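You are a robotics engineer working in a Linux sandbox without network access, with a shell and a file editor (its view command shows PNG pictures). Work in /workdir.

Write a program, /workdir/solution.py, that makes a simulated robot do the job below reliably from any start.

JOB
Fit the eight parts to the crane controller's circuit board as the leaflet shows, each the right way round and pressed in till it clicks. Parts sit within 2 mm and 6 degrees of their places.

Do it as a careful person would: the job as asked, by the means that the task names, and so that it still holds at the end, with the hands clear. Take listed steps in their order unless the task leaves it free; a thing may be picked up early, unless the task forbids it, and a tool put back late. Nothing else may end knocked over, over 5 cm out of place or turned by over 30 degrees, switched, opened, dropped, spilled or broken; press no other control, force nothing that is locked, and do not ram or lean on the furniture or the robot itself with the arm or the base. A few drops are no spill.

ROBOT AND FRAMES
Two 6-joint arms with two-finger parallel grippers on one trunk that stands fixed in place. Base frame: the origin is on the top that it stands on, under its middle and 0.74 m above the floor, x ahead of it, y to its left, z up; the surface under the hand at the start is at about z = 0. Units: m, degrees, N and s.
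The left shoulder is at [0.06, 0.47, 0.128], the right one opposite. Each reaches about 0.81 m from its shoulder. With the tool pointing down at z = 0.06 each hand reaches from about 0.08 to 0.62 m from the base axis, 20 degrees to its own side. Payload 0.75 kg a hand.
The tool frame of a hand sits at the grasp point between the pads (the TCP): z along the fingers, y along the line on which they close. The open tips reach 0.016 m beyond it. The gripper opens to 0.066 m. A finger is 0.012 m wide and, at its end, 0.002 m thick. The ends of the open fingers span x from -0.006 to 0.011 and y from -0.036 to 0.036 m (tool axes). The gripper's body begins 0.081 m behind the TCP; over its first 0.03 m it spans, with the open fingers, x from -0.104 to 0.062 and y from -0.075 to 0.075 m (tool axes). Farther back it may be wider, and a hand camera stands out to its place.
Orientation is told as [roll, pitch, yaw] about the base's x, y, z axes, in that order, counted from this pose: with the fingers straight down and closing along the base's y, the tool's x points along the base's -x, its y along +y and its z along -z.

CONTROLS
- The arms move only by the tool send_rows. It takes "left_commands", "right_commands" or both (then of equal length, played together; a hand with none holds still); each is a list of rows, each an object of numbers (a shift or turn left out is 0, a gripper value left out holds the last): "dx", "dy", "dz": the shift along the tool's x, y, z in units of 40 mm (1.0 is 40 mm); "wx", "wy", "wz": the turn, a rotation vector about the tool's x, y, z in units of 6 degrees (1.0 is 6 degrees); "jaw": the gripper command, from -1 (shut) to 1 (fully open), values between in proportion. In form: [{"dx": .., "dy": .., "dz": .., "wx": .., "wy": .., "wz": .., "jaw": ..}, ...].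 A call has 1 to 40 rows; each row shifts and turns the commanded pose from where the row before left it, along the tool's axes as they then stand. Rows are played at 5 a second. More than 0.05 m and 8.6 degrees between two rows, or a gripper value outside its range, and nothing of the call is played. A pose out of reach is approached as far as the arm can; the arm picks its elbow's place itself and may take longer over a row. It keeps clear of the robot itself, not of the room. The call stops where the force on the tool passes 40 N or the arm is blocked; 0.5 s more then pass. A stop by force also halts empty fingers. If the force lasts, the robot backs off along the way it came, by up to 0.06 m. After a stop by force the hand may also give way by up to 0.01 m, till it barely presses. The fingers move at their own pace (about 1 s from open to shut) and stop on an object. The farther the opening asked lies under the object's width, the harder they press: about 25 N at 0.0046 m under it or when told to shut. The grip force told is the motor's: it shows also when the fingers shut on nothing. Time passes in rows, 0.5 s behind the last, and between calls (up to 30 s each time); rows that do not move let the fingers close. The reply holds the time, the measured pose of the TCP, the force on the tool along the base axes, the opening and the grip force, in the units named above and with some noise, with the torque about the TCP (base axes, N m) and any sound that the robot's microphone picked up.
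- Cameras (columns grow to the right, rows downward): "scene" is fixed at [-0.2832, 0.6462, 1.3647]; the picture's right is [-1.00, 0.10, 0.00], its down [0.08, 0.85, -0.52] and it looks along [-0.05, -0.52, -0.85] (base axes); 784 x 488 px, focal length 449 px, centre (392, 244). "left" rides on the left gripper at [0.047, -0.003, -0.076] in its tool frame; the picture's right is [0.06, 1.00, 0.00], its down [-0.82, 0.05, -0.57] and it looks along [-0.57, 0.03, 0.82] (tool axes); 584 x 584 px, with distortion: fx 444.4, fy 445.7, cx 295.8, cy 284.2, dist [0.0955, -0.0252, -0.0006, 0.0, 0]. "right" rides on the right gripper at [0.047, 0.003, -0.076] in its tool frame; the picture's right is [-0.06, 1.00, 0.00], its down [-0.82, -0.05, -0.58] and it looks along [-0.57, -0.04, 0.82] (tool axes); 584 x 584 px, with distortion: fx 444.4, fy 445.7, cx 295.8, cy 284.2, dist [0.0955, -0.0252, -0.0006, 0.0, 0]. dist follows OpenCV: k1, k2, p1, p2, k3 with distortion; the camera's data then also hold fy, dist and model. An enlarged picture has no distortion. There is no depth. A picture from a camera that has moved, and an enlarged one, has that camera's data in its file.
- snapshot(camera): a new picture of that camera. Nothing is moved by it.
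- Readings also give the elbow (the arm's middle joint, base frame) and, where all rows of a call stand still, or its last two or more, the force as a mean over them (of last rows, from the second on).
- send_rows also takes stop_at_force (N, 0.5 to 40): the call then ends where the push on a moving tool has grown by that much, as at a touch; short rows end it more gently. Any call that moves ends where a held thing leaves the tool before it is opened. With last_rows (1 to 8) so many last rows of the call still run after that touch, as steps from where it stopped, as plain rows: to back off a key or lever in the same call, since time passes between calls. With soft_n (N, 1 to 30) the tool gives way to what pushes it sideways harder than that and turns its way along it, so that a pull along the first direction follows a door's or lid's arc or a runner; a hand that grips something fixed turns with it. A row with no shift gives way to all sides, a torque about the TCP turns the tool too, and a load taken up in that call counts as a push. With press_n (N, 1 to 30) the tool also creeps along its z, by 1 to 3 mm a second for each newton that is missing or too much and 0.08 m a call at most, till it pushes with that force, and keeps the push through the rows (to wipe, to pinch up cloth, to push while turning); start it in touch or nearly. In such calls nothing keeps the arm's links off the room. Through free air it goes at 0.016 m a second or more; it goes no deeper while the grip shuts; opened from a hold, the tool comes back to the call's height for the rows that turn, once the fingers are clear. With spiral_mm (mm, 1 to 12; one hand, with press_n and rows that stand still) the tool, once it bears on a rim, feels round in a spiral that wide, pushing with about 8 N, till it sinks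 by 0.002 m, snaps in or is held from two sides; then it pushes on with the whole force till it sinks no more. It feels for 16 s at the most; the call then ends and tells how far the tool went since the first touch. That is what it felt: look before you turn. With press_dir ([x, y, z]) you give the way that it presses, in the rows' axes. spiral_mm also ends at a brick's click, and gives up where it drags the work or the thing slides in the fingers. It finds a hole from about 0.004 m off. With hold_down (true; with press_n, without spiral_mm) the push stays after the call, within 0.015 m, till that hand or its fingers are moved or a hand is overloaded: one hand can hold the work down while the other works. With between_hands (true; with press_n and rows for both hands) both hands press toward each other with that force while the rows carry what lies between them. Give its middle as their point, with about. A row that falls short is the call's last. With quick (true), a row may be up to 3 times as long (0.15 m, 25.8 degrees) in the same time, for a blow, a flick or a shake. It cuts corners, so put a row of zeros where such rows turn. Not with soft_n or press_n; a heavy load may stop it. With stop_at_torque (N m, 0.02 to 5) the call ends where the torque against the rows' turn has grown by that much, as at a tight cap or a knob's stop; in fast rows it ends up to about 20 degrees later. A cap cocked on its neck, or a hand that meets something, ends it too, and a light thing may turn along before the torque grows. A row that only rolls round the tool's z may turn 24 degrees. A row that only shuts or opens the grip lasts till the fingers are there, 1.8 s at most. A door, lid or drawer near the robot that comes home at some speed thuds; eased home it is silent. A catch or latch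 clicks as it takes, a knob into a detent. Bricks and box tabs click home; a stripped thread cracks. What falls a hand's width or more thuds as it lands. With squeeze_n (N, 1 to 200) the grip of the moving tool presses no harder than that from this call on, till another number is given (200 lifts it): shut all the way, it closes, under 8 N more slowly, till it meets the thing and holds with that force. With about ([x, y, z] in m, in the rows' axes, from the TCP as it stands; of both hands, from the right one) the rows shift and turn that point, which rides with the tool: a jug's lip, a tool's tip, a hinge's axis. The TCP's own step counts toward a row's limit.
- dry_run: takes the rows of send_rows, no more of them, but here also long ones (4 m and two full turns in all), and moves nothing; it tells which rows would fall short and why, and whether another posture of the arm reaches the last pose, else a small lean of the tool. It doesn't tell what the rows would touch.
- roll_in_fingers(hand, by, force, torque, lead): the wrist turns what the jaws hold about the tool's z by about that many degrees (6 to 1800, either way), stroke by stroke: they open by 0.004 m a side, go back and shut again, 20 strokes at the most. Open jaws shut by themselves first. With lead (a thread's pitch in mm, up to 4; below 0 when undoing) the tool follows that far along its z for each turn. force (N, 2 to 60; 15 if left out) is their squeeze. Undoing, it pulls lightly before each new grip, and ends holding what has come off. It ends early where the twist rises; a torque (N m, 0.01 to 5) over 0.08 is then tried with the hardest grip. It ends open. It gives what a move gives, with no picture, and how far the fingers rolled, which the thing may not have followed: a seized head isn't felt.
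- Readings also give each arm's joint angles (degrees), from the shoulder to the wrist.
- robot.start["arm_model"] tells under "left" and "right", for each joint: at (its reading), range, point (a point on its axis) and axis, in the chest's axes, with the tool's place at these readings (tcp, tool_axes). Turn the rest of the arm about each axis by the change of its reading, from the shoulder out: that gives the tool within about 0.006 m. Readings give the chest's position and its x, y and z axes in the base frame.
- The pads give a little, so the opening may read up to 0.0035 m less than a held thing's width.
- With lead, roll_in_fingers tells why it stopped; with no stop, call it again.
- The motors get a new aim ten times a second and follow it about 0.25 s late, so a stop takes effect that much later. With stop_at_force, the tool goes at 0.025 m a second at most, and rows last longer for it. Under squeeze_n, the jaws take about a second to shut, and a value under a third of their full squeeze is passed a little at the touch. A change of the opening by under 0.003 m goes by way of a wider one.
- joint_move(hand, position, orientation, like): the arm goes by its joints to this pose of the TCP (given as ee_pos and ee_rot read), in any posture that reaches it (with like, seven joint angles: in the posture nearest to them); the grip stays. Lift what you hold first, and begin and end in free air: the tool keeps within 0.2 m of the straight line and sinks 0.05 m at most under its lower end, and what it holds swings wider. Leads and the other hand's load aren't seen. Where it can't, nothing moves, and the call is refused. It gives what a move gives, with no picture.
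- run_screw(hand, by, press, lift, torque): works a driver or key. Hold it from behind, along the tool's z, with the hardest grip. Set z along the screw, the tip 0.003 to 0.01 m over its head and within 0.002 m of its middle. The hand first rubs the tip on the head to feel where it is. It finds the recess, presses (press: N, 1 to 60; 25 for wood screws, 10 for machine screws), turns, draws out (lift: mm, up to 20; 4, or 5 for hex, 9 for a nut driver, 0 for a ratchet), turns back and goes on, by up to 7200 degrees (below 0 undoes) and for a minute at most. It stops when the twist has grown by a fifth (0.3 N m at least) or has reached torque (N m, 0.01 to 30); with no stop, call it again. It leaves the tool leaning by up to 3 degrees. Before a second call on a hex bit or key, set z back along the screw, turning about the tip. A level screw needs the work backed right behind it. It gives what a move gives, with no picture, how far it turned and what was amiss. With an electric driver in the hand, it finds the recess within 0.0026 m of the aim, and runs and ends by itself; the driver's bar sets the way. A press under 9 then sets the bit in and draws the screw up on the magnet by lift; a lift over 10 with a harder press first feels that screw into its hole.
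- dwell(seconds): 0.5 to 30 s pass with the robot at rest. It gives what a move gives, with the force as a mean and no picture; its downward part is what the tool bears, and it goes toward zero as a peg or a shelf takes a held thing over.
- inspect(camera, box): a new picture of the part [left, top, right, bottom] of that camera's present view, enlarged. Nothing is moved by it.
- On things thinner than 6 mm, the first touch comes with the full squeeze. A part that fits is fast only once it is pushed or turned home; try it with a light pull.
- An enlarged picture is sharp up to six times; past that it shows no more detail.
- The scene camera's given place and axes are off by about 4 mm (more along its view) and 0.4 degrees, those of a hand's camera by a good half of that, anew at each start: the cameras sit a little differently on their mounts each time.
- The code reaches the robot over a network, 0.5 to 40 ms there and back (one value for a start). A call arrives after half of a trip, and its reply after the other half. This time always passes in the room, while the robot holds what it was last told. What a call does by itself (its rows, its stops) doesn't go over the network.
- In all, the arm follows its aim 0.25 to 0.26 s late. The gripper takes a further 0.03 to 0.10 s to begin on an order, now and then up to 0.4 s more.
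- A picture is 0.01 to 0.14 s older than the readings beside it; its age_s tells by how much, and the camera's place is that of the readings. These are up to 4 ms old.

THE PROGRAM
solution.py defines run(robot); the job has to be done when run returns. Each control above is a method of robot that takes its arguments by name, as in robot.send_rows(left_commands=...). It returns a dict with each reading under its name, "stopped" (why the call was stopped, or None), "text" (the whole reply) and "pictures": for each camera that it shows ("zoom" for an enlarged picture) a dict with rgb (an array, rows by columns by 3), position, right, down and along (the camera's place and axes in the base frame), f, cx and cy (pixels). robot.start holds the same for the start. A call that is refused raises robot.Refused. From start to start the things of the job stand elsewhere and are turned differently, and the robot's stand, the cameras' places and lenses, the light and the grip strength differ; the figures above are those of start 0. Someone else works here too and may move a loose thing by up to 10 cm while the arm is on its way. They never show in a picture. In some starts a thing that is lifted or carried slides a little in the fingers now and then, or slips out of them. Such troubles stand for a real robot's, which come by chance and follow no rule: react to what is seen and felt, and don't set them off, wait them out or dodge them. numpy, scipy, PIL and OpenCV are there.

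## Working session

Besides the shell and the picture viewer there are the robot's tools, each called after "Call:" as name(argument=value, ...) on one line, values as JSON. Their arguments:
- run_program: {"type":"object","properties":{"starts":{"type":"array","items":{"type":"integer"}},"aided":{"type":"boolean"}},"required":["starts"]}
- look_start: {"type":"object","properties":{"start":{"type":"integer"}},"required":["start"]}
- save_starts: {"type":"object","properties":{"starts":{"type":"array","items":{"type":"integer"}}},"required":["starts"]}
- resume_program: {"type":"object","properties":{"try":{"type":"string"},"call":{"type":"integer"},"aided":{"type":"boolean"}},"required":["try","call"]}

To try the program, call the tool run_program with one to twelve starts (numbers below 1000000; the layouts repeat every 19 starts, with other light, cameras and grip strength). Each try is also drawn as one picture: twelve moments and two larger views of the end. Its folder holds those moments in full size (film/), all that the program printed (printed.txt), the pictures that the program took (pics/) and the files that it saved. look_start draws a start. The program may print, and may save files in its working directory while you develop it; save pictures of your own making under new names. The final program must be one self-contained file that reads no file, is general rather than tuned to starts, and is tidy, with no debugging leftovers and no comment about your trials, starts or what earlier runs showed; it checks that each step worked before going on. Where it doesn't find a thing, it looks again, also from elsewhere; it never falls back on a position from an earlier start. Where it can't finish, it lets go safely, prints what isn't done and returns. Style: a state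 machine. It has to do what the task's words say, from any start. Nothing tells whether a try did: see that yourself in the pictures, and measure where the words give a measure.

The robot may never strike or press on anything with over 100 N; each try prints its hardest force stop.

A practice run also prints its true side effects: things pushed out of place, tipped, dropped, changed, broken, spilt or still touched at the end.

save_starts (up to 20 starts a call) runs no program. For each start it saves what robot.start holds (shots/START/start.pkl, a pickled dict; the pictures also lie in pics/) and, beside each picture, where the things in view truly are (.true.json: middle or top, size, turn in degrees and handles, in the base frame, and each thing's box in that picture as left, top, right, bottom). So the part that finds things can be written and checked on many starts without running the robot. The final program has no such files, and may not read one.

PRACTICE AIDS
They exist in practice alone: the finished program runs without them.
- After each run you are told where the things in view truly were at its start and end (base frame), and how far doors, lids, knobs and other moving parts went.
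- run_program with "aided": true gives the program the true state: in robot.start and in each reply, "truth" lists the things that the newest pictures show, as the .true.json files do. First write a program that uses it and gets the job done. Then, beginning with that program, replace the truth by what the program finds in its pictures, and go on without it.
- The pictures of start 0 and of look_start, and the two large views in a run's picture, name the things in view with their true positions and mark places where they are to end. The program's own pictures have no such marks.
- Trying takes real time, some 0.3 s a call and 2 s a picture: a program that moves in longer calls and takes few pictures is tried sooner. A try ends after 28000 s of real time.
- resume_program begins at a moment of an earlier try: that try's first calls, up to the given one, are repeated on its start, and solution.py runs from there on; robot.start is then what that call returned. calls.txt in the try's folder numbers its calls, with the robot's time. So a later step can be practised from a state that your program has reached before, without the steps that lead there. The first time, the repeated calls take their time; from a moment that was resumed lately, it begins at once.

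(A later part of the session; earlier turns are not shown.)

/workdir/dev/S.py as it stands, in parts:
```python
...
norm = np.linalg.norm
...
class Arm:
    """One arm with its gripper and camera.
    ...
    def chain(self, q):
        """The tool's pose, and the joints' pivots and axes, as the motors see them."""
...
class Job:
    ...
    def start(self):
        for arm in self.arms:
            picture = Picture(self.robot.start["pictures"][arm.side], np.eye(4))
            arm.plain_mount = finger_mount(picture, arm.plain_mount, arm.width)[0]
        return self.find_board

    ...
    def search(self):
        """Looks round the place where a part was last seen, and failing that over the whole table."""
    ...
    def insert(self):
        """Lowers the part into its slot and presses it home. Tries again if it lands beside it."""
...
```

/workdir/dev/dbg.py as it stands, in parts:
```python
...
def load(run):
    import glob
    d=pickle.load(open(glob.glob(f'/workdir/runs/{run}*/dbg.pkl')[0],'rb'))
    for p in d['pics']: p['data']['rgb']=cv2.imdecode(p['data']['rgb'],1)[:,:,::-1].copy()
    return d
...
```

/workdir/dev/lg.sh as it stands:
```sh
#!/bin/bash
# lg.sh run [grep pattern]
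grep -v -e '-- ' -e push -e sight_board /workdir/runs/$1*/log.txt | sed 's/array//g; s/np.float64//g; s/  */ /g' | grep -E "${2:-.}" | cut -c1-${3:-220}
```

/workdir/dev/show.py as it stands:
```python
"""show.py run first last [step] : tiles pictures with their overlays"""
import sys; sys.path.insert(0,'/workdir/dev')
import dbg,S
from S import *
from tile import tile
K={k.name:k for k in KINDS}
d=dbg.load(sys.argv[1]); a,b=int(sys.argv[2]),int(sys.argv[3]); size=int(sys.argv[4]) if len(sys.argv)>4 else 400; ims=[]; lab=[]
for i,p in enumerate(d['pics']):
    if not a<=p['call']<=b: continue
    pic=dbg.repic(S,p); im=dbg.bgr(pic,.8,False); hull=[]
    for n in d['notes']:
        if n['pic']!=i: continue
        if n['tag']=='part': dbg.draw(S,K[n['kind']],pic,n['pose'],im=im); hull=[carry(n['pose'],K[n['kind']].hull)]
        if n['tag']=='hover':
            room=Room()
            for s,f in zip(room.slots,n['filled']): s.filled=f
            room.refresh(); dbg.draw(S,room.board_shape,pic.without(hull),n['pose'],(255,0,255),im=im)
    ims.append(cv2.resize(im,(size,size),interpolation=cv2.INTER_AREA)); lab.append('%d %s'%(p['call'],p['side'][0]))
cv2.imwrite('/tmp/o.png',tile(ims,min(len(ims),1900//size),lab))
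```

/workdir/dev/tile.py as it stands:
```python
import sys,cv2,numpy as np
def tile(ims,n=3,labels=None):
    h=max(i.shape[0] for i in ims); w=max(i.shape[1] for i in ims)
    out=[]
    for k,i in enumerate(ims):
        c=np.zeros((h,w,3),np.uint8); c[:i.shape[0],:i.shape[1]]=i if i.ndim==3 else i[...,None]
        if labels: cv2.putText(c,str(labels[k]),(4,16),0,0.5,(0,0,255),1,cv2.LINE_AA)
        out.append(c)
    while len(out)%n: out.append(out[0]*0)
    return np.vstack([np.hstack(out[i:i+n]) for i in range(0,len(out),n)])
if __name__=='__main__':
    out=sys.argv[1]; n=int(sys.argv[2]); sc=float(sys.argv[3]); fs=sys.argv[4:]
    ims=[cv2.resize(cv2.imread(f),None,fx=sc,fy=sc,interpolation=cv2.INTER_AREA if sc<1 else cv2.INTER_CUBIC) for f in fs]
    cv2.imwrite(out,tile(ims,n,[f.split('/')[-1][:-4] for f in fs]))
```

View /workdir/runs/020_start11/film.png

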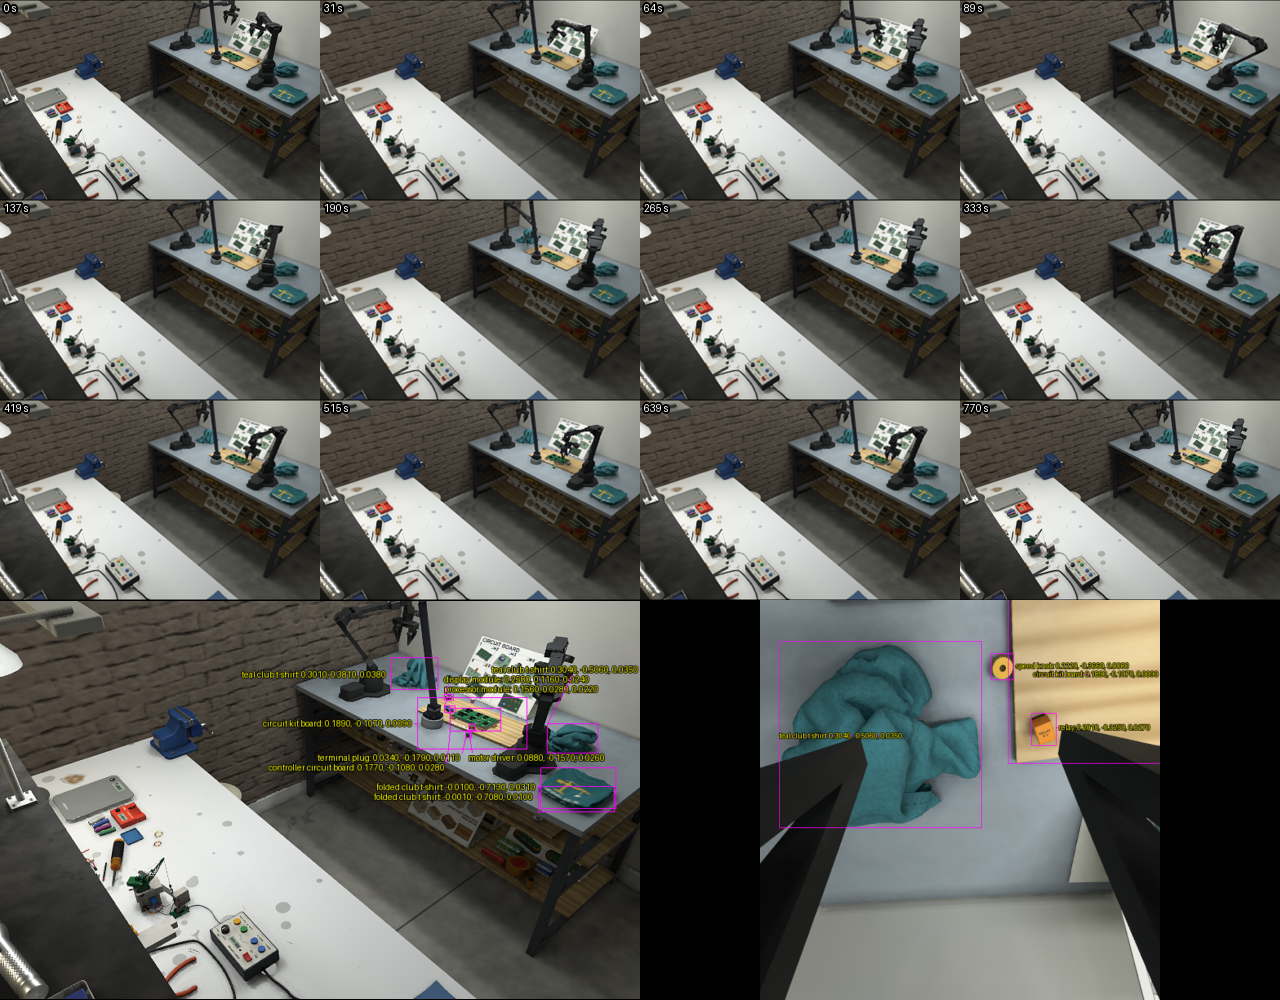

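```bash
cd /workdir && dev/lg.sh 020_start11 '.' 230 | awk -F'[][ ]' '$2>=76 && $2<=87'; cat > dev/mv.py <<'E'
import sys,glob,pickle,numpy as np
np.set_printoptions(precision=1,suppress=True,linewidth=220)
d=pickle.load(open(glob.glob('/workdir/runs/%s*/dbg.pkl'%sys.argv[1])[0],'rb'))
for m in d['moves']:
    if int(sys.argv[2])<=m['call']<=int(sys.argv[3]):
        r=m['r']; s=m['side']
        print(m['call'],s[0],m['n'],np.array(r[s+'_ee_pos'])*1000,r[s+'_ft_force'],'w%.1f'%(r[s+'_gripper_width']*1000),'q',m['q'],'cmd-q',(m['cmd']-m['q']),r.get('heard') or '',{k:str(v)[:200] for k,v in r.items() if 'reach' in k or 'keep' in k or (k=='stopped' and v)} or '')
E
python dev/mv.py 020_start11 82 94
```

```text
[76 193s] seen [('motor ', 440, 71, 0.79)] (([ 81., 123., 25.]), 147, 0, 'low 13.2') TRUE ('motor ', ([ 83., 121., 26.]), 146.0, 0)
[80 203s] seen [('displa', 526, 37, 0.75)] (([275., 183., 23.]), -80, 0, 'low 12.8') TRUE ('displa', ([277., 179., 24.]), -80.0, 0)
[80 203s] plan processor module right fits width 26 41 slant 0 0 
[83 217s] relocated 0.81 467.55 [-0.22 0.79 0.31 -0.54 1.23 0.09]
[87 222s] reach [-0.18 -0.24 6.33] [ 2.8 12.3 1. ]
82 r 21 [158.4 103.3  71.9] [-1.6, -13.8, -0.1] w40.8 q [ 81.5  60.5  20.4  -3.7 100.6 132.7] cmd-q [ 0.   0.2 -1.9  0.   0.3  0.2]  
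84 r 1 [162.4 103.1  66.3] [0.6, 5.4, 0.2] w40.8 q [ 80.8  61.8  18.9  -2.8 101.1 132.9] cmd-q [ -0.2   6.7 -16.   -0.    8.   -0.5]  
85 r 4 [160.1 100.9  55. ] [2.0, 14.2, -2.6] w40.8 q [ 81.   62.1  20.6  -2.6 100.5 133.1] cmd-q [  0.3   6.1 -17.2  -0.1   8.6  -0.2]  
86 r 4 [161.  101.6  59.2] [0.8, 4.4, -2.2] w40.8 q [ 81.   62.   20.   -2.9 100.8 133.1] cmd-q [ -0.    6.2 -16.6  -0.1   8.3  -0. ]  
87 r 4 [161.6 103.9  30.8] [2.8, 12.3, 1.0] w40.8 q [ 80.9  60.4  28.4  -2.8  93.3 133.6] cmd-q [  0.   15.5 -34.5  -0.1  17.5  -0.5]  
88 r 3 [160.7 102.3  58.9] [0.5, -0.4, -2.2] w40.8 q [ 80.9  61.8  20.3  -2.7 100.4 133. ] cmd-q [  0.    7.1 -18.2  -0.2   9.2  -0.9]  
89 r 4 [157.5  67.6  38.4] [1.4, 5.1, 8.3] w40.8 q [ 80.6  46.   54.7  -2.3  81.  134.6] cmd-q [  0.4  42.8 -87.5  -0.4  43.7  -1.6]  
90 r 6 [164.8 104.   71.7] [-0.5, -7.8, 0.2] w41.0 q [ 80.6  62.6  16.2  -2.8 102.5 132.5] cmd-q [ 0.3  3.2 -7.8 -0.1  3.9 -0.4]  
91 r 4 [161.  101.8  67.5] [-0.4, -3.2, -0.3] w41.0 q [ 80.9  64.   14.4  -2.7 104.2 132.5] cmd-q [ 0.4  1.5 -5.6 -0.2  2.2  0. ]  
92 r 10 [131.6 -35.   33.9] [3.9, 28.3, 21.0] w42.9 q [ 81.3  21.4  99.3  -1.8  54.2 134.9] cmd-q [  -0.4   92.  -179.7   -0.9   94.3   -2.4]  
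93 r 40 [162.1 114.   56.9] [1.8, 8.2, -2.7] w41.0 q [ 80.8  64.2  15.9  -2.3  99.5 133.7] cmd-q [  0.4 -47.7  79.9   0.4 -38.9   1.3]  
94 r 33 [134.6 -38.1  71. ] [0.5, 0.7, -4.2] w41.0 q [ 80.9  17.9  96.8  -1.8  60.5 134.9] cmd-q [ 0.3 -1.4 -1.  -0.   0.1  0.1]  
```

```bash
cd /workdir && cat dev/t5.py | head -60; python - <<'E'
import sys; sys.path.insert(0,'/workdir/dev')
import S,pickle,numpy as np
from S import *
class R: pass
r=R(); r.start=pickle.load(open('/workdir/shots/0/start.pkl','rb'))
for side in('right','left'):
    a=Arm(r,side); print(a.limits.tolist(),a.datum,a.pivots.round(1).tolist())
    for e in range(-10,50,5):
        q=np.array([0,40,e,0,90,0.]); t,p,ax=a.chain(q); print(e,round(norm(p[4]-p[1]),1),end='; ')
    print()
E
```

```text
"""offline planner over the full layouts: t5.py part nparts [layouts]"""
import os; os.environ['OMP_NUM_THREADS']=os.environ['OPENBLAS_NUM_THREADS']='1'
import sys; sys.path.insert(0,'/workdir/dev')
import pickle,time,dbg
from S import *
K={k.name:k for k in KINDS}; L=pickle.load(open('/workdir/dev/layouts.pkl','rb'))
class R: pass
def build(s):
    r=R(); r.start=pickle.load(open(f'/workdir/shots/{s}/start.pkl','rb')); arms=[Arm(r,h) for h in('right','left')]
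    room=Room(); l=L[s]; room.board,room.leaflet,room.cloths=l['board'],l['leaflet'],l['cloths']; room.refresh()
    for name,t,m,ok in l['parts']:
        k=K[name]
        if not ok: m=pose(spin(t['yaw']*Z)@spin(t['tilt']*X)); m[:3,3]=np.array(t['centre'])*1000-m[:3,:3]@k.centre
        th=Thing(k,None); th.settle(shift(-np.clip(room.hovering(k,m),-6,6)*Z)@m); room.things.append(th)
    return arms,room
def play(arms,room):
    out=[]
    for slot in room.slots:
        g=min((x for x in room.things if x.kind is slot.kind),key=lambda t:angle(t.pose[:3,2],Z))
        txt=slot.kind.name[:3]+'%d:'%angle(g.pose[:3,2],Z)
        for n in range(5):
            t0=time.time(); p=choose_plan(room,arms,g,slot); t0=time.time()-t0
            if t0>8: txt+='[%.0fs]'%t0
            if p is None: txt+='NONE'; break
            if p.fits: txt+=p.arm.side[0].upper(); break
            txt+='%s%d(%d>%d~%d)'%(p.arm.side[0],angle(p.resting[:3,2],Z),angle((p.start@p.grasp)[:3,2],-Z),angle((p.goal@p.grasp)[:3,2],-Z),angle(p.goal[2,:3],p.resting[2,:3])); g.settle(p.resting)
        if len(txt)>7 or 'NONE' in txt: out.append(txt)
        room.things.remove(g); slot.filled=True; room.refresh()
    return out
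if __name__=='__main__':
    part,parts=int(sys.argv[1]),int(sys.argv[2])
    for s in ([int(a) for a in sys.argv[3:]] or range(19))[part::parts]:
        t0=time.time(); print(s,' '.join(play(*build(s))),'%.0fs'%(time.time()-t0),flush=True)
[[-175.0, 175.0], [-104.0, 70.0], [2.0, 178.0], [-175.0, 175.0], [-105.0, 126.0], [-175.0, 175.0]] [51.09 11.4  76.39  0.04 93.46 50.68] [[60.3, -470.1, 80.1], [60.3, -470.1, 128.1], [134.2, -378.4, 410.4], [259.6, -222.9, 418.2], [322.4, -145.2, 422.0], [320.9, -146.9, 317.3]]
-10 595.4; -5 599.7; 0 602.9; 5 604.9; 10 605.8; 15 605.5; 20 604.0; 25 601.4; 30 597.7; 35 592.8; 40 586.8; 45 579.7; 
[[-175.0, 175.0], [-104.0, 70.0], [2.0, 178.0], [-175.0, 175.0], [-105.0, 126.0], [-175.0, 175.0]] [ 53.51  25.19  55.87   0.1  100.29  53.22] [[59.9, 469.9, 80.1], [59.9, 469.9, 128.1], [168.0, 324.0, 374.2], [285.5, 165.2, 405.3], [344.3, 85.7, 420.8], [342.7, 87.6, 316.1]]
-10 595.5; -5 599.8; 0 603.0; 5 605.0; 10 605.8; 15 605.5; 20 604.1; 25 601.5; 30 597.8; 35 592.9; 40 586.9; 45 579.7; 
```

```bash
cd /workdir && python dev/mv.py 020_start13 298 341 | cut -c1-170; timeout 200 python dev/show.py 020_start13 297 364 470; dev/lg.sh 020_start10 'TROUBLE|board 0\.[0-3]' 200
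```

```text
298 r 2 [ 256.  -104.7   80.3] [-0.6, 0.1, -4.7] w11.1 q [  60.4   15.2   98.7    3.2   64.8 -121. ] cmd-q [-0.3 -1.9 -0.8  0.2 -0.2 -0.5]  
299 r 4 [ 256.9 -104.    80.8] [1.2, 0.9, -0.7] w11.1 q [  60.4   15.2   98.7    3.1   64.6 -121.1] cmd-q [-0.  -1.4 -0.3  0.4 -0.1  0. ]  
300 r 4 [ 255.9 -103.2   81. ] [1.7, 3.8, 0.4] w11.1 q [  60.4   15.1   98.8    3.5   64.5 -121. ] cmd-q [ 0.  -1.4 -0.3  0.2  0.  -0.1]  
301 r 4 [ 256.  -104.1   81. ] [0.7, 0.7, -0.8] w11.1 q [  60.4   15.2   98.7    3.4   64.8 -121. ] cmd-q [ 0.  -1.4 -0.3  0.2 -0.2  0. ]  
302 r 4 [ 256.2 -104.9   56.6] [-1.0, -0.8, 9.5] w11.1 q [  60.3   16.7  101.6    3.4   59.7 -121. ] cmd-q [ 0.  -0.1  0.3 -0.  -0.7 -0. ]  
303 r 1 [ 256.1 -104.8   55. ] [-1.8, -2.7, 13.5] w11.1 q [  60.3   16.8  101.8    3.5   59.3 -121. ] cmd-q [ 0.   0.1  0.3 -0.1 -0.9  0. ]  
304 r 1 [ 256.2 -104.7   51.6] [-0.7, -3.3, 12.5] w11.1 q [  60.4   17.2  101.9    3.4   58.9 -120.9] cmd-q [ 0.   0.   0.4 -0.  -1.  -0.1] snap 
305 r 1 [ 256.3 -104.7   51.2] [-1.7, -3.6, 20.4] w11.1 q [  60.3   17.2  102.     3.5   58.7 -121. ] cmd-q [ 0.   0.4  0.6 -0.1 -1.5 -0.1]  
306 r 1 [ 256.3 -104.7   51.1] [-3.4, -6.5, 26.1] w11.1 q [  60.3   17.1  102.2    3.4   58.5 -121. ] cmd-q [ 0.   0.8  0.7 -0.  -1.8 -0.1]  
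307 r 1 [ 256.3 -104.9   51.5] [-3.8, -6.0, -1.2] w11.1 q [  60.3   17.1  102.2    3.4   58.6 -121. ] cmd-q [ 0.  -0.8 -0.5  0.  -0.1  0. ]  
308 r 1 [ 256.5 -103.8   51.4] [0.4, 0.4, 1.5] w20.8 q [  60.4   17.1  102.2    3.5   58.2 -121. ] cmd-q [-0.  -0.8 -0.6 -0.1  0.3  0. ]  
309 r 5 [ 256.7 -103.6   84.3] [1.7, -1.4, -4.4] w20.8 q [  60.4   14.5   99.     3.3   64.3 -120.7] cmd-q [-0.  -1.8 -0.9  0.2  0.2 -0.1]  
310 r 1 [ 256.9 -103.3   85. ] [0.0, 0.2, -4.2] w66.1 q [  60.4   14.6   98.8    3.3   64.4 -120.8] cmd-q [-0.  -1.8 -0.8  0.2  0.  -0.1]  
312 r 1 [ 256.8 -103.3   85.5] [0.9, 0.7, -5.0] w0.0 q [  60.4   14.5   98.9    3.3   64.4 -120.7] cmd-q [-0.  -1.7 -0.8  0.1  0.  -0.1]  
313 r 1 [ 255.9 -102.7   92.7] [-3.9, -8.3, -2.1] w0.0 q [  61.2   14.5   97.2    1.8   66.9 -119. ] cmd-q [ 0.2 -0.6 -1.  -0.   0.3 -0.1]  
314 r 4 [ 257.3 -103.5   93.1] [-1.8, -1.8, 0.2] w0.0 q [  60.9   14.6   97.     1.7   67.2 -119. ] cmd-q [-0.2 -0.7 -0.3  0.  -0.1  0. ]  
315 r 4 [ 257.2 -103.6   63.7] [1.1, 1.5, 9.5] w0.0 q [  60.9   16.7  100.     1.8   61.9 -119. ] cmd-q [-0.  -0.1  0.2 -0.1 -0.3 -0. ]  
316 r 1 [ 257.3 -103.1   63.6] [-0.1, -1.0, 14.2] w0.0 q [  61.    16.7  100.1    1.8   61.6 -119. ] cmd-q [-0.   0.2  0.4 -0.1 -0.6 -0. ]  
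317 r 1 [ 257.3 -102.7   63.4] [-1.3, -2.5, 19.0] w0.0 q [  61.    16.7  100.1    1.9   61.5 -119. ] cmd-q [-0.   0.5  0.7 -0.1 -1.1 -0. ]  
318 r 1 [ 257.3 -101.9   63.5] [-2.4, -2.9, 23.6] w0.0 q [  61.    16.6  100.2    2.    61.2 -118.9] cmd-q [-0.1  0.9  0.9 -0.2 -1.3 -0.1]  
319 r 1 [ 257.5 -100.4   63.6] [-2.0, -1.6, 27.6] w0.0 q [  61.1   16.6  100.2    2.    60.7 -119. ] cmd-q [-0.1  1.2  1.1 -0.2 -1.5 -0.1]  
320 r 1 [257.3 -99.   63.4] [-3.5, -2.4, 30.9] w0.0 q [  61.1   16.6  100.3    2.1   60.2 -119. ] cmd-q [-0.2  1.5  1.3 -0.3 -1.6 -0.1]  
321 r 1 [258.  -97.8  64.1] [-0.8, -1.5, 0.8] w0.0 q [  61.2   16.6  100.2    2.1   60.  -118.9] cmd-q [-0.  -0.8 -0.4  0.   0.2 -0. ]  
322 r 4 [257.9 -97.2  86.6] [-0.4, 0.7, -4.6] w0.0 q [  61.1   15.    97.8    2.2   64.2 -119. ] cmd-q [ 0.1 -1.8 -1.  -0.2  0.3  0.1]  
323 r 1 [258.  -96.8  87.5] [-0.4, -0.9, -4.9] w65.4 q [  61.1   15.    97.6    2.2   64.4 -119. ] cmd-q [ 0.  -1.8 -0.8 -0.2  0.1  0.1]  
325 r 1 [258.4 -96.5  88.5] [1.3, 2.9, -3.7] w0.3 q [  61.1   14.9   97.6    2.1   64.3 -118.9] cmd-q [ 0.  -1.7 -0.8 -0.   0.2 -0. ]  
326 r 1 [ 254.  -104.7   88.8] [-2.5, -5.3, -2.6] w0.3 q [  61.1   14.9   97.5    2.1   67.2 -119. ] cmd-q [-0.1 -1.  -0.8 -0.2 -0.1  0. ]  
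327 r 4 [ 255.5 -104.4   89. ] [-2.5, -2.9, -1.7] w0.3 q [  60.9   14.9   97.5    2.1   66.9 -119. ] cmd-q [-0.2 -0.9 -0.8 -0.1  0.2  0. ]  
328 r 4 [ 256.1 -104.7   89.4] [-1.6, -5.5, -2.7] w0.3 q [  60.9   14.9   97.3    1.9   67.1 -119. ] cmd-q [ 0.  -1.  -0.6 -0.2 -0.1  0. ]  
329 r 4 [ 257.7 -102.4   64.8] [0.1, 0.8, 11.0] w0.3 q [  61.    16.7   99.8    1.8   61.9 -119. ] cmd-q [-0.  -0.1  0.4  0.1 -0.3 -0. ]  
330 r 1 [ 257.9 -102.    64.5] [-0.8, -0.3, 17.1] w0.3 q [  61.    16.7   99.8    1.8   61.7 -118.9] cmd-q [-0.1  0.2  0.7  0.1 -0.7 -0.1]  
331 r 1 [ 257.9 -102.1   64.5] [-0.5, -1.4, 21.8] w0.3 q [  61.    16.5  100.1    1.9   61.3 -118.9] cmd-q [-0.   0.7  0.7  0.1 -0.9 -0.1]  
332 r 1 [ 257.9 -101.8   64.3] [-1.3, -2.6, 27.3] w0.3 q [  61.    16.6  100.1    1.9   61.2 -118.9] cmd-q [-0.   1.   1.   0.  -1.4 -0.1]  
333 r 1 [259.4 -98.5  63.6] [-2.4, -2.9, 24.2] w0.3 q [  61.    16.6  100.2    1.9   60.  -118.9] cmd-q [-0.1  1.2  1.2  0.  -0.8 -0.1]  
334 r 1 [259.5 -98.1  63.4] [-2.8, -3.1, 29.0] w0.3 q [  61.    16.6  100.3    1.9   59.7 -118.9] cmd-q [-0.1  1.5  1.3  0.  -1.1 -0.1]  
335 r 1 [260.1 -95.4  62.7] [-2.0, -2.0, 29.5] w0.3 q [  61.1   16.6  100.5    2.1   58.7 -119. ] cmd-q [-0.1  1.8  1.5 -0.1 -0.6 -0. ]  
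336 r 1 [260.2 -94.7  62.1] [-2.1, -1.4, 32.9] w0.3 q [  61.1   16.7  100.6    2.1   58.3 -119. ] cmd-q [-0.2  2.1  1.7 -0.1 -0.9 -0.1]  
337 r 1 [260.7 -93.9  62.7] [-1.0, 0.1, 1.7] w0.3 q [  61.1   16.6  100.5    2.1   58.1 -119. ] cmd-q [ 0.  -0.8 -0.5 -0.1  0.2  0.1]  
338 r 4 [260.7 -93.8  85.8] [0.2, 0.7, -5.4] w0.3 q [  61.1   14.9   98.3    2.    62.3 -119. ] cmd-q [-0.  -1.7 -1.1  0.2  0.3 -0. ]  
339 r 1 [260.9 -93.5  87. ] [0.6, -0.1, -4.0] w66.0 q [  61.1   14.8   98.1    2.    62.5 -119. ] cmd-q [-0.  -1.7 -0.9  0.2  0.1 -0. ]  
341 r 6 [ 146.6 -182.9   52. ] [3.5, 7.1, -1.4] w34.7 q [  72.4   -0.8  127.     1.6   53.1 -100.5] cmd-q [ 0.3 -1.4  0.1 -0.1  0.1  0.2]  
[175 346s] board 0.38 829 [-0.13 -0.1 0.01 -1.13 -0.49 0.2 ]
[181 353s] board 0.26 751 [ 0. -0.29 0.4 0.02 0.15 1.38]
[181 353s] TROUBLE the board is not to be seen 
[351 589s] TROUBLE the cartridge fuse is not where it was 
```

View /tmp/o.png

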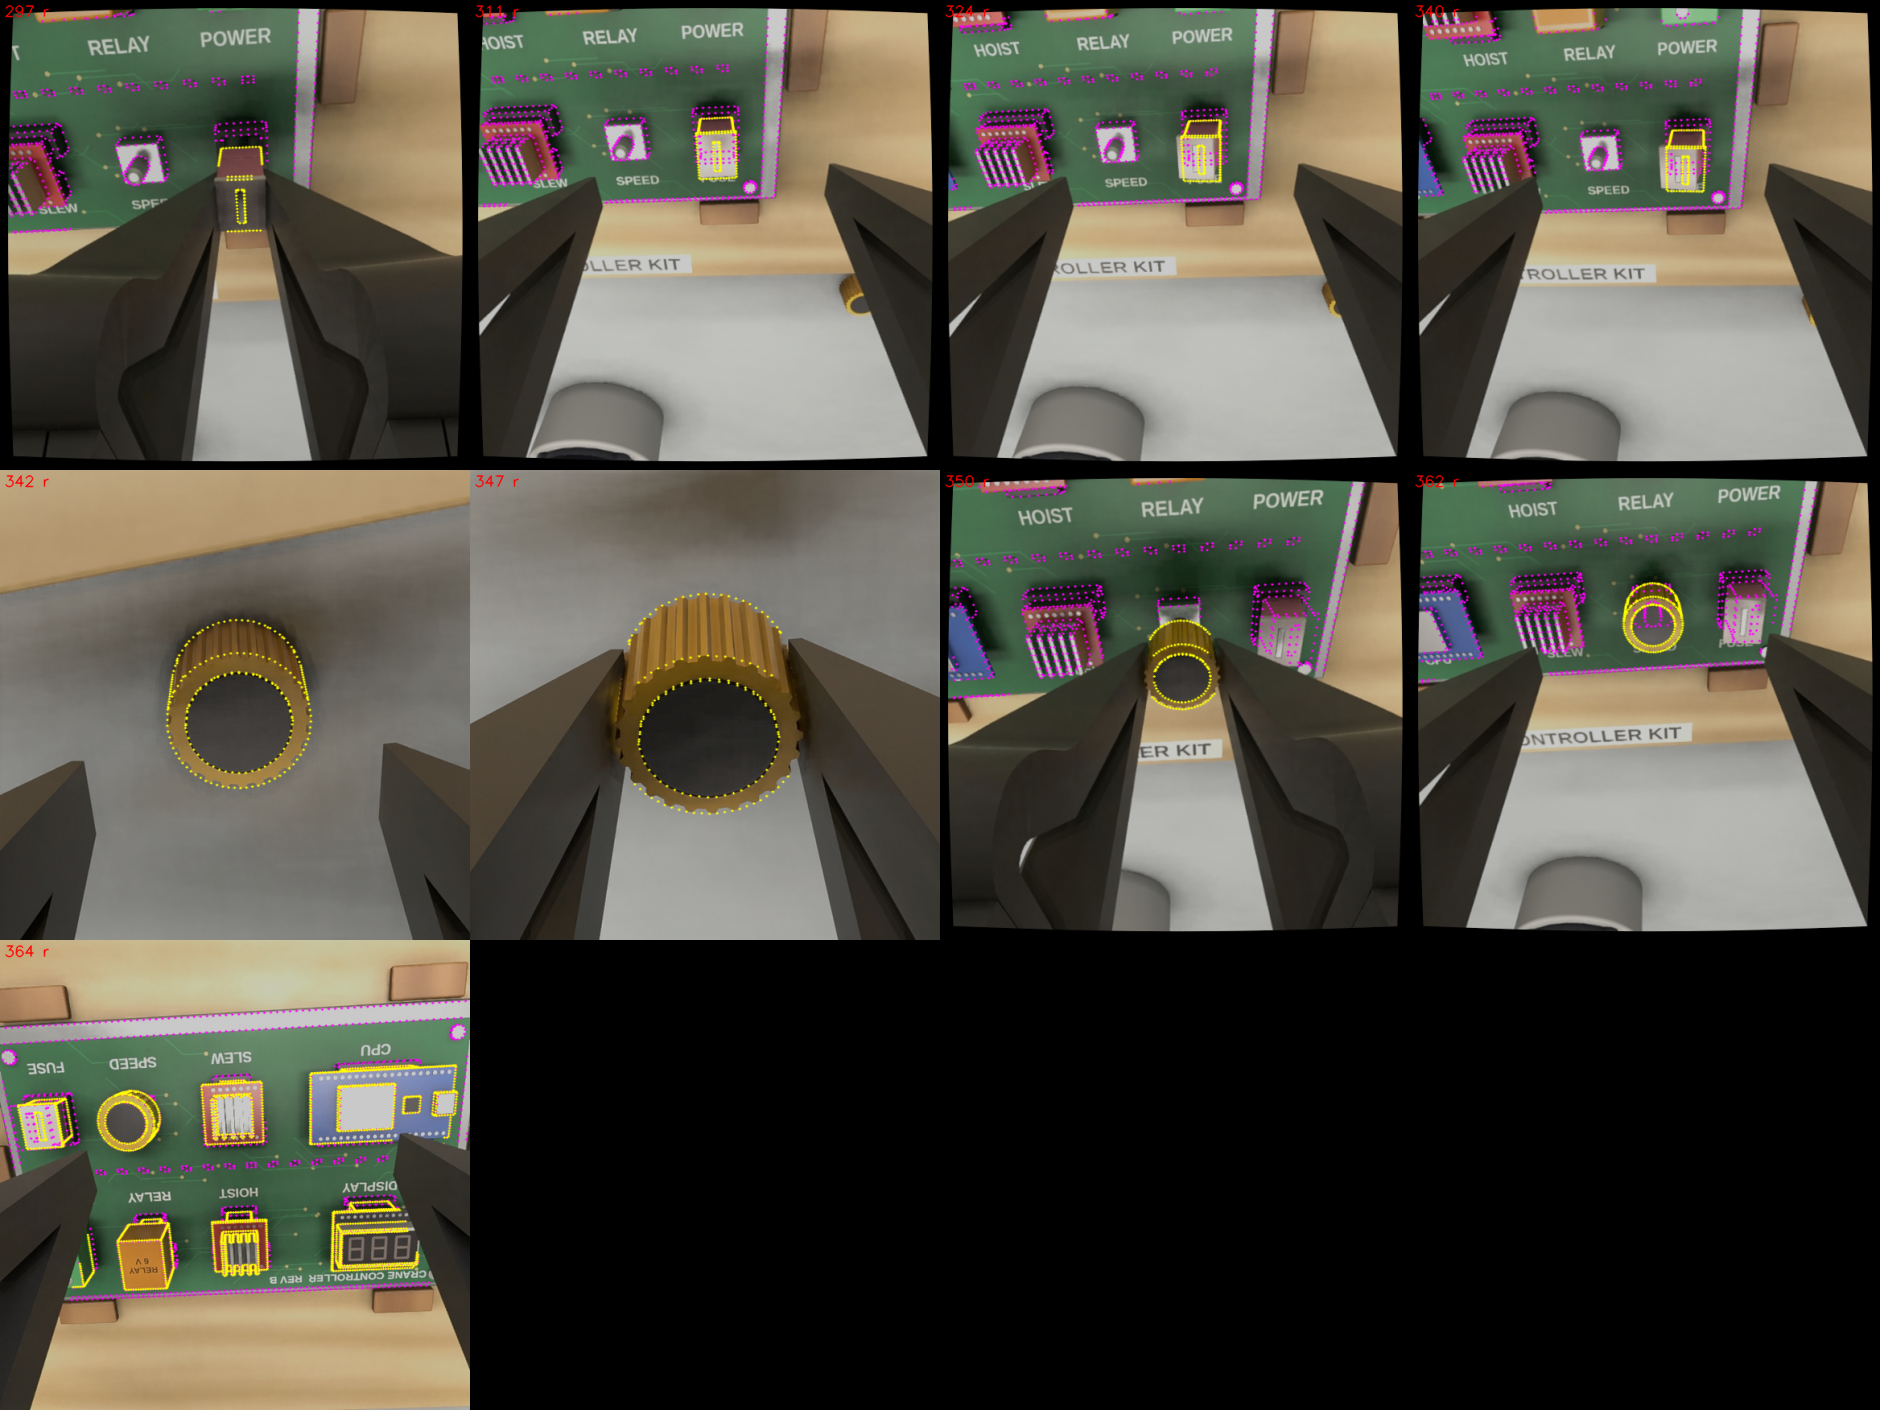

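```bash
cd /workdir && cat > dev/stiff.py <<'E'
import sys; sys.path.insert(0,'/workdir/dev')
import glob,pickle,re,numpy as np,S
from S import *
np.set_printoptions(precision=3,suppress=True,linewidth=200)
class R: pass
r=R(); r.start=pickle.load(open('/workdir/shots/0/start.pkl','rb')); A={s:Arm(r,s) for s in('left','right')}
for run in sorted(glob.glob('/workdir/runs/019*')+glob.glob('/workdir/runs/020*')):
    d=pickle.load(open(run+'/dbg.pkl','rb')); M=d['moves']
    for s in A:
        X_,Y_=[],[]
        for a,b in zip(M,M[1:]):
            if a['side']==b['side']==s and b['call']==a['call']+1 and np.abs(a['q']-b['q']).max()<2 and b['n']<=4:
                def tau(m):
                    t,p,ax=A[s].chain(m['q']); f=np.array(m['r'][s+'_ft_force']); mo=np.array(m['r'][s+'_moment'])
                    return ax@mo+np.cross(ax,(t[:3,3]-p)/1000)@f
                X_.append((b['cmd']-b['q'])-(a['cmd']-a['q'])); Y_.append(-(tau(b)-tau(a)))
        if len(X_)>30:
            X_,Y_=np.array(X_),np.array(Y_); k=(X_*Y_).sum(0)/(X_*X_).sum(0)
            print(run[-11:],s[0],len(X_),k,'res',np.std(Y_-k*X_,0),'lag',[m for m in M if m['side']==s][-1]['lag'][0].round(2))
E
timeout 400 python dev/stiff.py; cat > dev/chk.py <<'E'
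import sys,glob,re,numpy as np
np.set_printoptions(precision=2,suppress=True,linewidth=200)
D={}
for run in sum([sorted(glob.glob('/workdir/runs/%s*'%a)) for a in sys.argv[1:]],[]):
    for l in open(run+'/log.txt'):
        m=re.search(r'checked (\w+) +([\d.]+) \[([^\]]*)\] (\w+) .*\), ([-\d.]+), (\d+)\)',l)
        if m and float(m[2])>.3: D.setdefault((m[4],m[1]),[]).append(np.r_[np.array(m[3].split(),float),int(m[6]),float(m[2])])
top=dict(proce=15.8,displ=20,motor=24,relay=27,termi=22,cartr=22,speed=15)
for k in sorted(D):
    v=np.array(D[k]); v=v[v[:,6]<4]
    t=np.hypot(v[:,3]+np.radians(v[:,1])*top[k[1]],v[:,4]-np.radians(v[:,0])*top[k[1]])
    print(k,len(v),'tilt',np.percentile(np.hypot(v[:,0],v[:,1]),[50,90,100]),'topxy',np.percentile(t,[50,90,100]),'z',np.percentile(v[:,5],[0,50,90,100]),'true tilt max',v[:,6].max(),'q',v[:,7].min())
E
python dev/chk.py 017 018 019 020; grep -c -- '-- press' runs/019*/log.txt runs/020*/log.txt
```

```text
019_start15 l 88 [0.518 3.582 3.491 0.315 1.173 0.103] res [0.293 1.486 1.449 0.161 1.099 0.061] lag [0.31 0.55 0.48 0.1  0.12 0.35]
/019_start2 l 76 [1.054 3.053 1.253 0.133 1.556 0.175] res [0.363 1.591 1.994 0.166 1.272 0.057] lag [0.3  0.6  0.62 0.11 0.16 0.33]
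/019_start2 r 122 [0.477 4.1   3.357 0.129 1.002 0.154] res [0.347 1.217 1.331 0.178 0.648 0.075] lag [0.32 0.52 0.46 0.11 0.13 0.27]
/019_start4 l 55 [ 0.251  4.342  1.859  0.051  0.928 -0.027] res [0.359 1.172 1.834 0.137 1.017 0.078] lag [0.27 0.35 0.45 0.09 0.05 0.42]
/019_start4 r 76 [0.687 3.824 3.376 0.308 1.043 0.087] res [0.248 1.053 1.198 0.149 0.433 0.08 ] lag [0.32 0.43 0.45 0.14 0.05 0.3 ]
/019_start7 l 60 [0.252 3.355 2.405 0.419 0.7   0.196] res [0.467 1.706 1.878 0.231 1.218 0.067] lag [0.22 0.58 0.4  0.14 0.11 0.28]
/019_start7 r 102 [0.496 4.264 3.159 0.16  1.488 0.088] res [0.29  1.254 1.892 0.156 1.102 0.071] lag [0.26 0.46 0.52 0.15 0.02 0.32]
/019_start8 l 146 [0.84  4.245 2.886 0.161 0.735 0.159] res [0.384 1.693 1.954 0.192 1.263 0.064] lag [0.35 0.48 0.4  0.13 0.04 0.29]
/019_start8 r 46 [-0.298  4.487  3.79   0.309  0.653  0.161] res [0.253 1.219 1.058 0.144 0.496 0.075] lag [0.3  0.41 0.51 0.15 0.13 0.3 ]
/019_start9 l 49 [1.558 4.459 2.225 0.321 0.944 0.036] res [0.423 1.67  2.554 0.156 1.479 0.058] lag [0.23 0.52 0.58 0.14 0.07 0.33]
/019_start9 r 81 [0.117 3.258 2.779 0.238 1.272 0.196] res [0.415 1.246 1.286 0.169 0.97  0.053] lag [0.25 0.49 0.62 0.15 0.14 0.41]
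020_start10 l 86 [ 0.681  4.706  2.939 -0.177  0.974  0.226] res [0.412 1.532 2.19  0.209 1.091 0.072] lag [0.27 0.49 0.45 0.09 0.06 0.42]
020_start10 r 82 [0.319 4.663 3.886 0.172 0.832 0.083] res [0.284 0.851 1.241 0.155 0.537 0.079] lag [0.24 0.41 0.38 0.12 0.13 0.39]
020_start11 r 67 [0.566 2.941 1.86  0.71  0.794 0.057] res [0.263 1.094 1.32  0.185 0.607 0.073] lag [0.29 0.45 0.46 0.08 0.09 0.36]
020_start12 r 133 [0.227 3.955 2.306 0.074 0.701 0.14 ] res [0.288 1.509 1.672 0.168 1.11  0.066] lag [0.22 0.46 0.45 0.06 0.04 0.31]
020_start13 l 63 [-0.112  4.489  3.902  0.179  0.763  0.134] res [0.308 1.913 2.177 0.133 1.462 0.054] lag [0.27 0.47 0.52 0.13 0.21 0.36]
020_start13 r 71 [0.904 4.768 3.582 0.487 0.711 0.204] res [0.299 0.868 1.261 0.153 0.57  0.063] lag [0.32 0.47 0.45 0.11 0.06 0.36]
020_start15 l 63 [0.919 3.149 1.863 0.288 0.515 0.078] res [0.438 2.121 1.84  0.158 1.289 0.059] lag [0.31 0.5  0.49 0.13 0.14 0.4 ]
020_start15 r 74 [0.015 4.442 3.823 0.438 0.924 0.115] res [0.33  0.884 1.04  0.147 0.472 0.059] lag [0.33 0.46 0.37 0.19 0.07 0.36]
/020_start5 l 48 [ 1.357  4.991  3.692 -0.558  0.495  0.198] res [0.395 1.165 1.201 0.161 0.763 0.075] lag [0.29 0.48 0.5  0.06 0.12 0.32]
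/020_start5 r 78 [0.951 4.806 4.434 0.105 0.573 0.131] res [0.305 1.049 1.103 0.168 0.644 0.068] lag [0.28 0.41 0.49 0.11 0.09 0.3 ]
runs/019_start15/log.txt:0
runs/019_start2/log.txt:4
runs/019_start4/log.txt:0
runs/019_start7/log.txt:0
runs/019_start8/log.txt:5
runs/019_start9/log.txt:0
runs/020_start10/log.txt:4
runs/020_start11/log.txt:0
runs/020_start12/log.txt:2
runs/020_start13/log.txt:2
runs/020_start15/log.txt:1
runs/020_start5/log.txt:2Traceback (most recent call last):
  File "/workdir/dev/chk.py", line 5, in <module>
    for l in open(run+'/log.txt'):
             ~~~~^^^^^^^^^^^^^^^^
FileNotFoundError: [Errno 2] No such file or directory: '/workdir/runs/018_start7/log.txt'
```

```bash
cd /workdir && cat > dev/stiff.py <<'E'
import sys; sys.path.insert(0,'/workdir/dev')
import glob,pickle,re,numpy as np,S
from S import *
np.set_printoptions(precision=2,suppress=True,linewidth=200)
class R: pass
r=R(); r.start=pickle.load(open('/workdir/shots/0/start.pkl','rb')); A={s:Arm(r,s) for s in('left','right')}
XX,YY=[],[]
for run in sorted(glob.glob('/workdir/runs/019*')+glob.glob('/workdir/runs/020*')):
    d=pickle.load(open(run+'/dbg.pkl','rb')); M={m['call']:m for m in d['moves']}
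    P=[int(l[1:].split()[0]) for l in open(run+'/log.txt') if '] push' in l]
    X_,Y_=[],[]
    for c in P:
        if c+1 not in P and c+1 in M:
            a,b=M[c],M[c+1]; s=a['side']
            def tau(m):
                t,p,ax=A[s].chain(m['q']); f=np.array(m['r'][s+'_ft_force']); mo=np.array(m['r'][s+'_moment'])
                return ax@mo+np.cross(ax,(t[:3,3]-p)/1000)@f
            X_.append((b['cmd']-b['q'])-(a['cmd']-a['q'])); Y_.append(-(tau(b)-tau(a)))
    if len(X_)>3:
        X_,Y_=np.array(X_),np.array(Y_); k=(X_*Y_).sum(0)/(X_*X_).sum(0); XX.append(X_);YY.append(Y_)
        print(run[-11:],len(X_),k,'res',np.std(Y_-k*X_,0))
X_,Y_=np.vstack(XX),np.vstack(YY); print((X_*Y_).sum(0)/(X_*X_).sum(0)); print(np.c_[X_[:12,[1,2,4]],Y_[:12,[1,2,4]]])
E
timeout 400 python dev/stiff.py; python dev/chk.py 017 019 020; python - <<'E'
import pickle
d=pickle.load(open('/workdir/runs/020_start13/dbg.pkl','rb'))
for m in d['moves']:
    if 315<=m['call']<=321: print(m['call'],m['r']['right_ft_force'],m['r']['right_moment'],m['r']['right_ee_rot'])
E
```

```text
/019_start2 13 [-0.18  4.52  4.07  0.64  1.    0.16] res [0.29 1.57 1.74 0.21 0.85 0.08]
/019_start4 8 [-0.09  4.5   3.09  0.61  0.93 -0.25] res [0.22 0.87 1.73 0.14 0.28 0.05]
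/019_start7 8 [-0.61  5.32  5.14  0.14  0.27 -0.01] res [0.29 1.77 1.16 0.12 1.11 0.04]
/019_start8 13 [0.49 5.06 4.28 0.69 0.49 0.27] res [0.26 2.14 1.95 0.12 1.28 0.1 ]
/019_start9 8 [3.45 4.1  4.41 1.59 1.43 0.31] res [0.36 2.01 3.27 0.08 1.53 0.05]
020_start10 12 [0.14 5.25 5.02 0.44 0.59 0.07] res [0.39 1.82 2.06 0.11 1.25 0.09]
020_start12 10 [ 0.32  4.72  4.1   1.1   0.94 -0.07] res [0.23 1.39 2.   0.11 0.99 0.05]
020_start13 10 [2.28 5.06 4.45 1.   0.32 0.26] res [0.22 2.56 2.33 0.14 1.58 0.07]
020_start15 9 [-0.95  4.85  3.61  0.06  0.55 -0.08] res [0.39 3.31 1.61 0.16 1.87 0.06]
/020_start5 10 [ 1.88  5.28  4.42  0.64  0.49 -0.05] res [0.5  1.31 1.71 0.18 0.5  0.05]
[0.59 4.89 4.27 0.62 0.66 0.08]
[[ -1.95  -1.09   1.11  -9.58  -5.37   0.23]
 [ -2.16  -0.58   0.86  -7.84  -1.24   2.92]
 [ -1.76  -0.49   0.73  -8.4   -5.3    0.48]
 [ -2.76  -1.04   1.55 -13.66  -8.05   0.99]
 [ -2.38  -1.69   2.71 -12.5   -5.7    2.14]
 [ -2.7   -0.86   0.64  -8.03  -1.91   2.47]
 [ -1.46  -0.65   0.91  -6.99  -4.2    0.7 ]
 [ -1.79  -1.06   1.55  -7.81  -3.77   1.37]
 [ -2.31  -1.41   2.09 -11.41  -5.02   2.19]
 [ -2.37  -1.3    1.7  -12.02  -6.1    1.88]
 [ -1.44  -1.18   1.81  -7.93  -3.93   1.52]
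 [ -1.35  -0.8    1.29  -5.6   -1.7    1.85]]
('False', 'motor') 1 tilt [0.47 0.47 0.47] topxy [0.19 0.19 0.19] z [1.17 1.17 1.17 1.17] true tilt max 0.0 q 0.57
('None', 'cartr') 9 tilt [0.82 1.44 3.18] topxy [0.14 0.22 0.3 ] z [-0.68 -0.25  0.31  0.73] true tilt max 1.0 q 0.52
('None', 'displ') 10 tilt [0.45 0.9  1.53] topxy [0.24 0.37 0.4 ] z [-0.85 -0.58 -0.36 -0.13] true tilt max 1.0 q 0.62
('None', 'motor') 20 tilt [0.18 0.46 1.02] topxy [0.2  0.48 0.76] z [0.3  1.12 1.7  2.79] true tilt max 0.0 q 0.62
('None', 'proce') 10 tilt [0.82 1.13 1.16] topxy [0.26 0.42 0.43] z [0.22 0.36 0.77 0.98] true tilt max 0.0 q 0.72
('None', 'relay') 10 tilt [0.41 0.66 0.9 ] topxy [0.5  0.57 0.69] z [0.02 0.46 0.68 0.71] true tilt max 1.0 q 0.67
('None', 'speed') 10 tilt [1.75 2.26 2.43] topxy [0.29 0.35 0.37] z [-0.32  0.37  0.5   0.53] true tilt max 0.0 q 0.62
('None', 'termi') 10 tilt [0.69 0.9  1.15] topxy [0.13 0.43 0.55] z [-0.72 -0.46 -0.25 -0.25] true tilt max 1.0 q 0.61
('True', 'cartr') 16 tilt [3.28 4.53 4.62] topxy [0.37 0.67 0.81] z [-0.29  0.65  0.93  1.54] true tilt max 1.0 q 0.43
('True', 'displ') 15 tilt [0.68 1.28 1.39] topxy [0.25 0.4  0.53] z [-1.06 -0.74 -0.44  0.19] true tilt max 1.0 q 0.63
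('True', 'motor') 37 tilt [0.35 0.58 1.12] topxy [0.17 0.39 0.45] z [-0.19  0.54  1.31  1.46] true tilt max 0.0 q 0.53
('True', 'proce') 16 tilt [0.55 1.64 1.78] topxy [0.19 0.42 0.46] z [-0.2   0.2   0.77  1.56] true tilt max 1.0 q 0.75
('True', 'relay') 20 tilt [0.6  1.04 1.14] topxy [0.51 0.9  0.99] z [0.56 0.96 1.34 1.45] true tilt max 1.0 q 0.68
('True', 'speed') 14 tilt [1.14 1.63 1.85] topxy [0.43 0.51 0.52] z [-0.27  0.12  0.34  0.44] true tilt max 0.0 q 0.53
('True', 'termi') 15 tilt [0.62 1.62 3.54] topxy [0.25 0.53 0.56] z [-0.61  0.11  0.5   1.08] true tilt max 1.0 q 0.59
315 [1.1, 1.5, 9.5] [-0.21, 0.01, -0.03] [-2.0, -0.8, 179.1]
316 [-0.1, -1.0, 14.2] [-0.18, 0.13, -0.05] [-2.2, -0.7, 179.1]
317 [-1.3, -2.5, 19.0] [-0.37, 0.11, 0.04] [-2.3, -0.7, 179.1]
318 [-2.4, -2.9, 23.6] [-0.44, 0.12, 0.01] [-2.6, -0.6, 179.0]
319 [-2.0, -1.6, 27.6] [-0.42, 0.14, 0.01] [-3.0, -0.4, 179.1]
320 [-3.5, -2.4, 30.9] [-0.48, 0.17, -0.02] [-3.4, -0.3, 179.1]
321 [-0.8, -1.5, 0.8] [0.1, -0.06, 0.01] [-3.7, -0.1, 179.1]
```

```bash
cd /workdir && timeout 200 python dev/show.py 020_start10 170 181 600; dev/lg.sh 020_start10 '^\[(17[0-9]|18[0-9]|19[0-9]) ' 180; cat runs/019*/log.txt runs/020*/log.txt | grep -v start11 | grep '] board' | awk '{print $4}' | sort -n | awk '$1>0.05' | head -40 | tr '\n' ' '
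```

```text
[171 334s] held 0.83 259.10 [ 0.27 -0.28 0.51 -0.27 0.03 0.2 ]
[175 346s] held 0.67 313.33 [-0.28 0.93 -0.2 0.44 0.04 -0.31]
[175 346s] board 0.38 829 [-0.13 -0.1 0.01 -1.13 -0.49 0.2 ]
[179 352s] dipped [-0.27 0.16 0.33 0.04 -2.93 6.42] [ 0.4 -6.1 11.2] None
[181 353s] held 0.69 304.66 [ 0.26 0.11 0.01 0.01 -0.1 0.03]
[181 353s] board 0.26 751 [ 0. -0.29 0.4 0.02 0.15 1.38]
[181 353s] TROUBLE the board is not to be seen 
[184 364s] down [-0.17 -0.12 0.11 0.29 -1.76 2.96] [ 0.4 0.9 16.4]
[191 372s] seen [('motor ', 455, 71, 0.71)] (([186., 139., 25.]), 150, 0, 'low 13.3') TRUE ('motor ', ([187., 138., 26.]), 150.0, 0)
[191 372s] plan motor driver left fits width 14 29 slant 0 0 
[193 379s] relocated 0.66 414.76 [-0.19 -0.14 0.17 -0.91 -0.22 -1.29]
[194 381s] reach [0.63 0.68 0.57] [ 1.2 -1.4 4.3]
[195 382s] gripped 12.90 14
[197 383s] held 0.77 264.86 [ 0.31 -0.34 -0.23 0.13 0.03 -0. ]
0.26 0.29 0.36 0.37 0.38 0.39 0.40 0.40 0.40 0.40 0.40 0.41 0.41 0.41 0.41 0.41 0.42 0.42 0.42 0.42 0.42 0.42 0.43 0.43 0.43 0.43 0.43 0.43 0.43 0.43 0.43 0.43 0.44 0.44 0.44 0.44 0.44 0.44 0.44 0.44 
```

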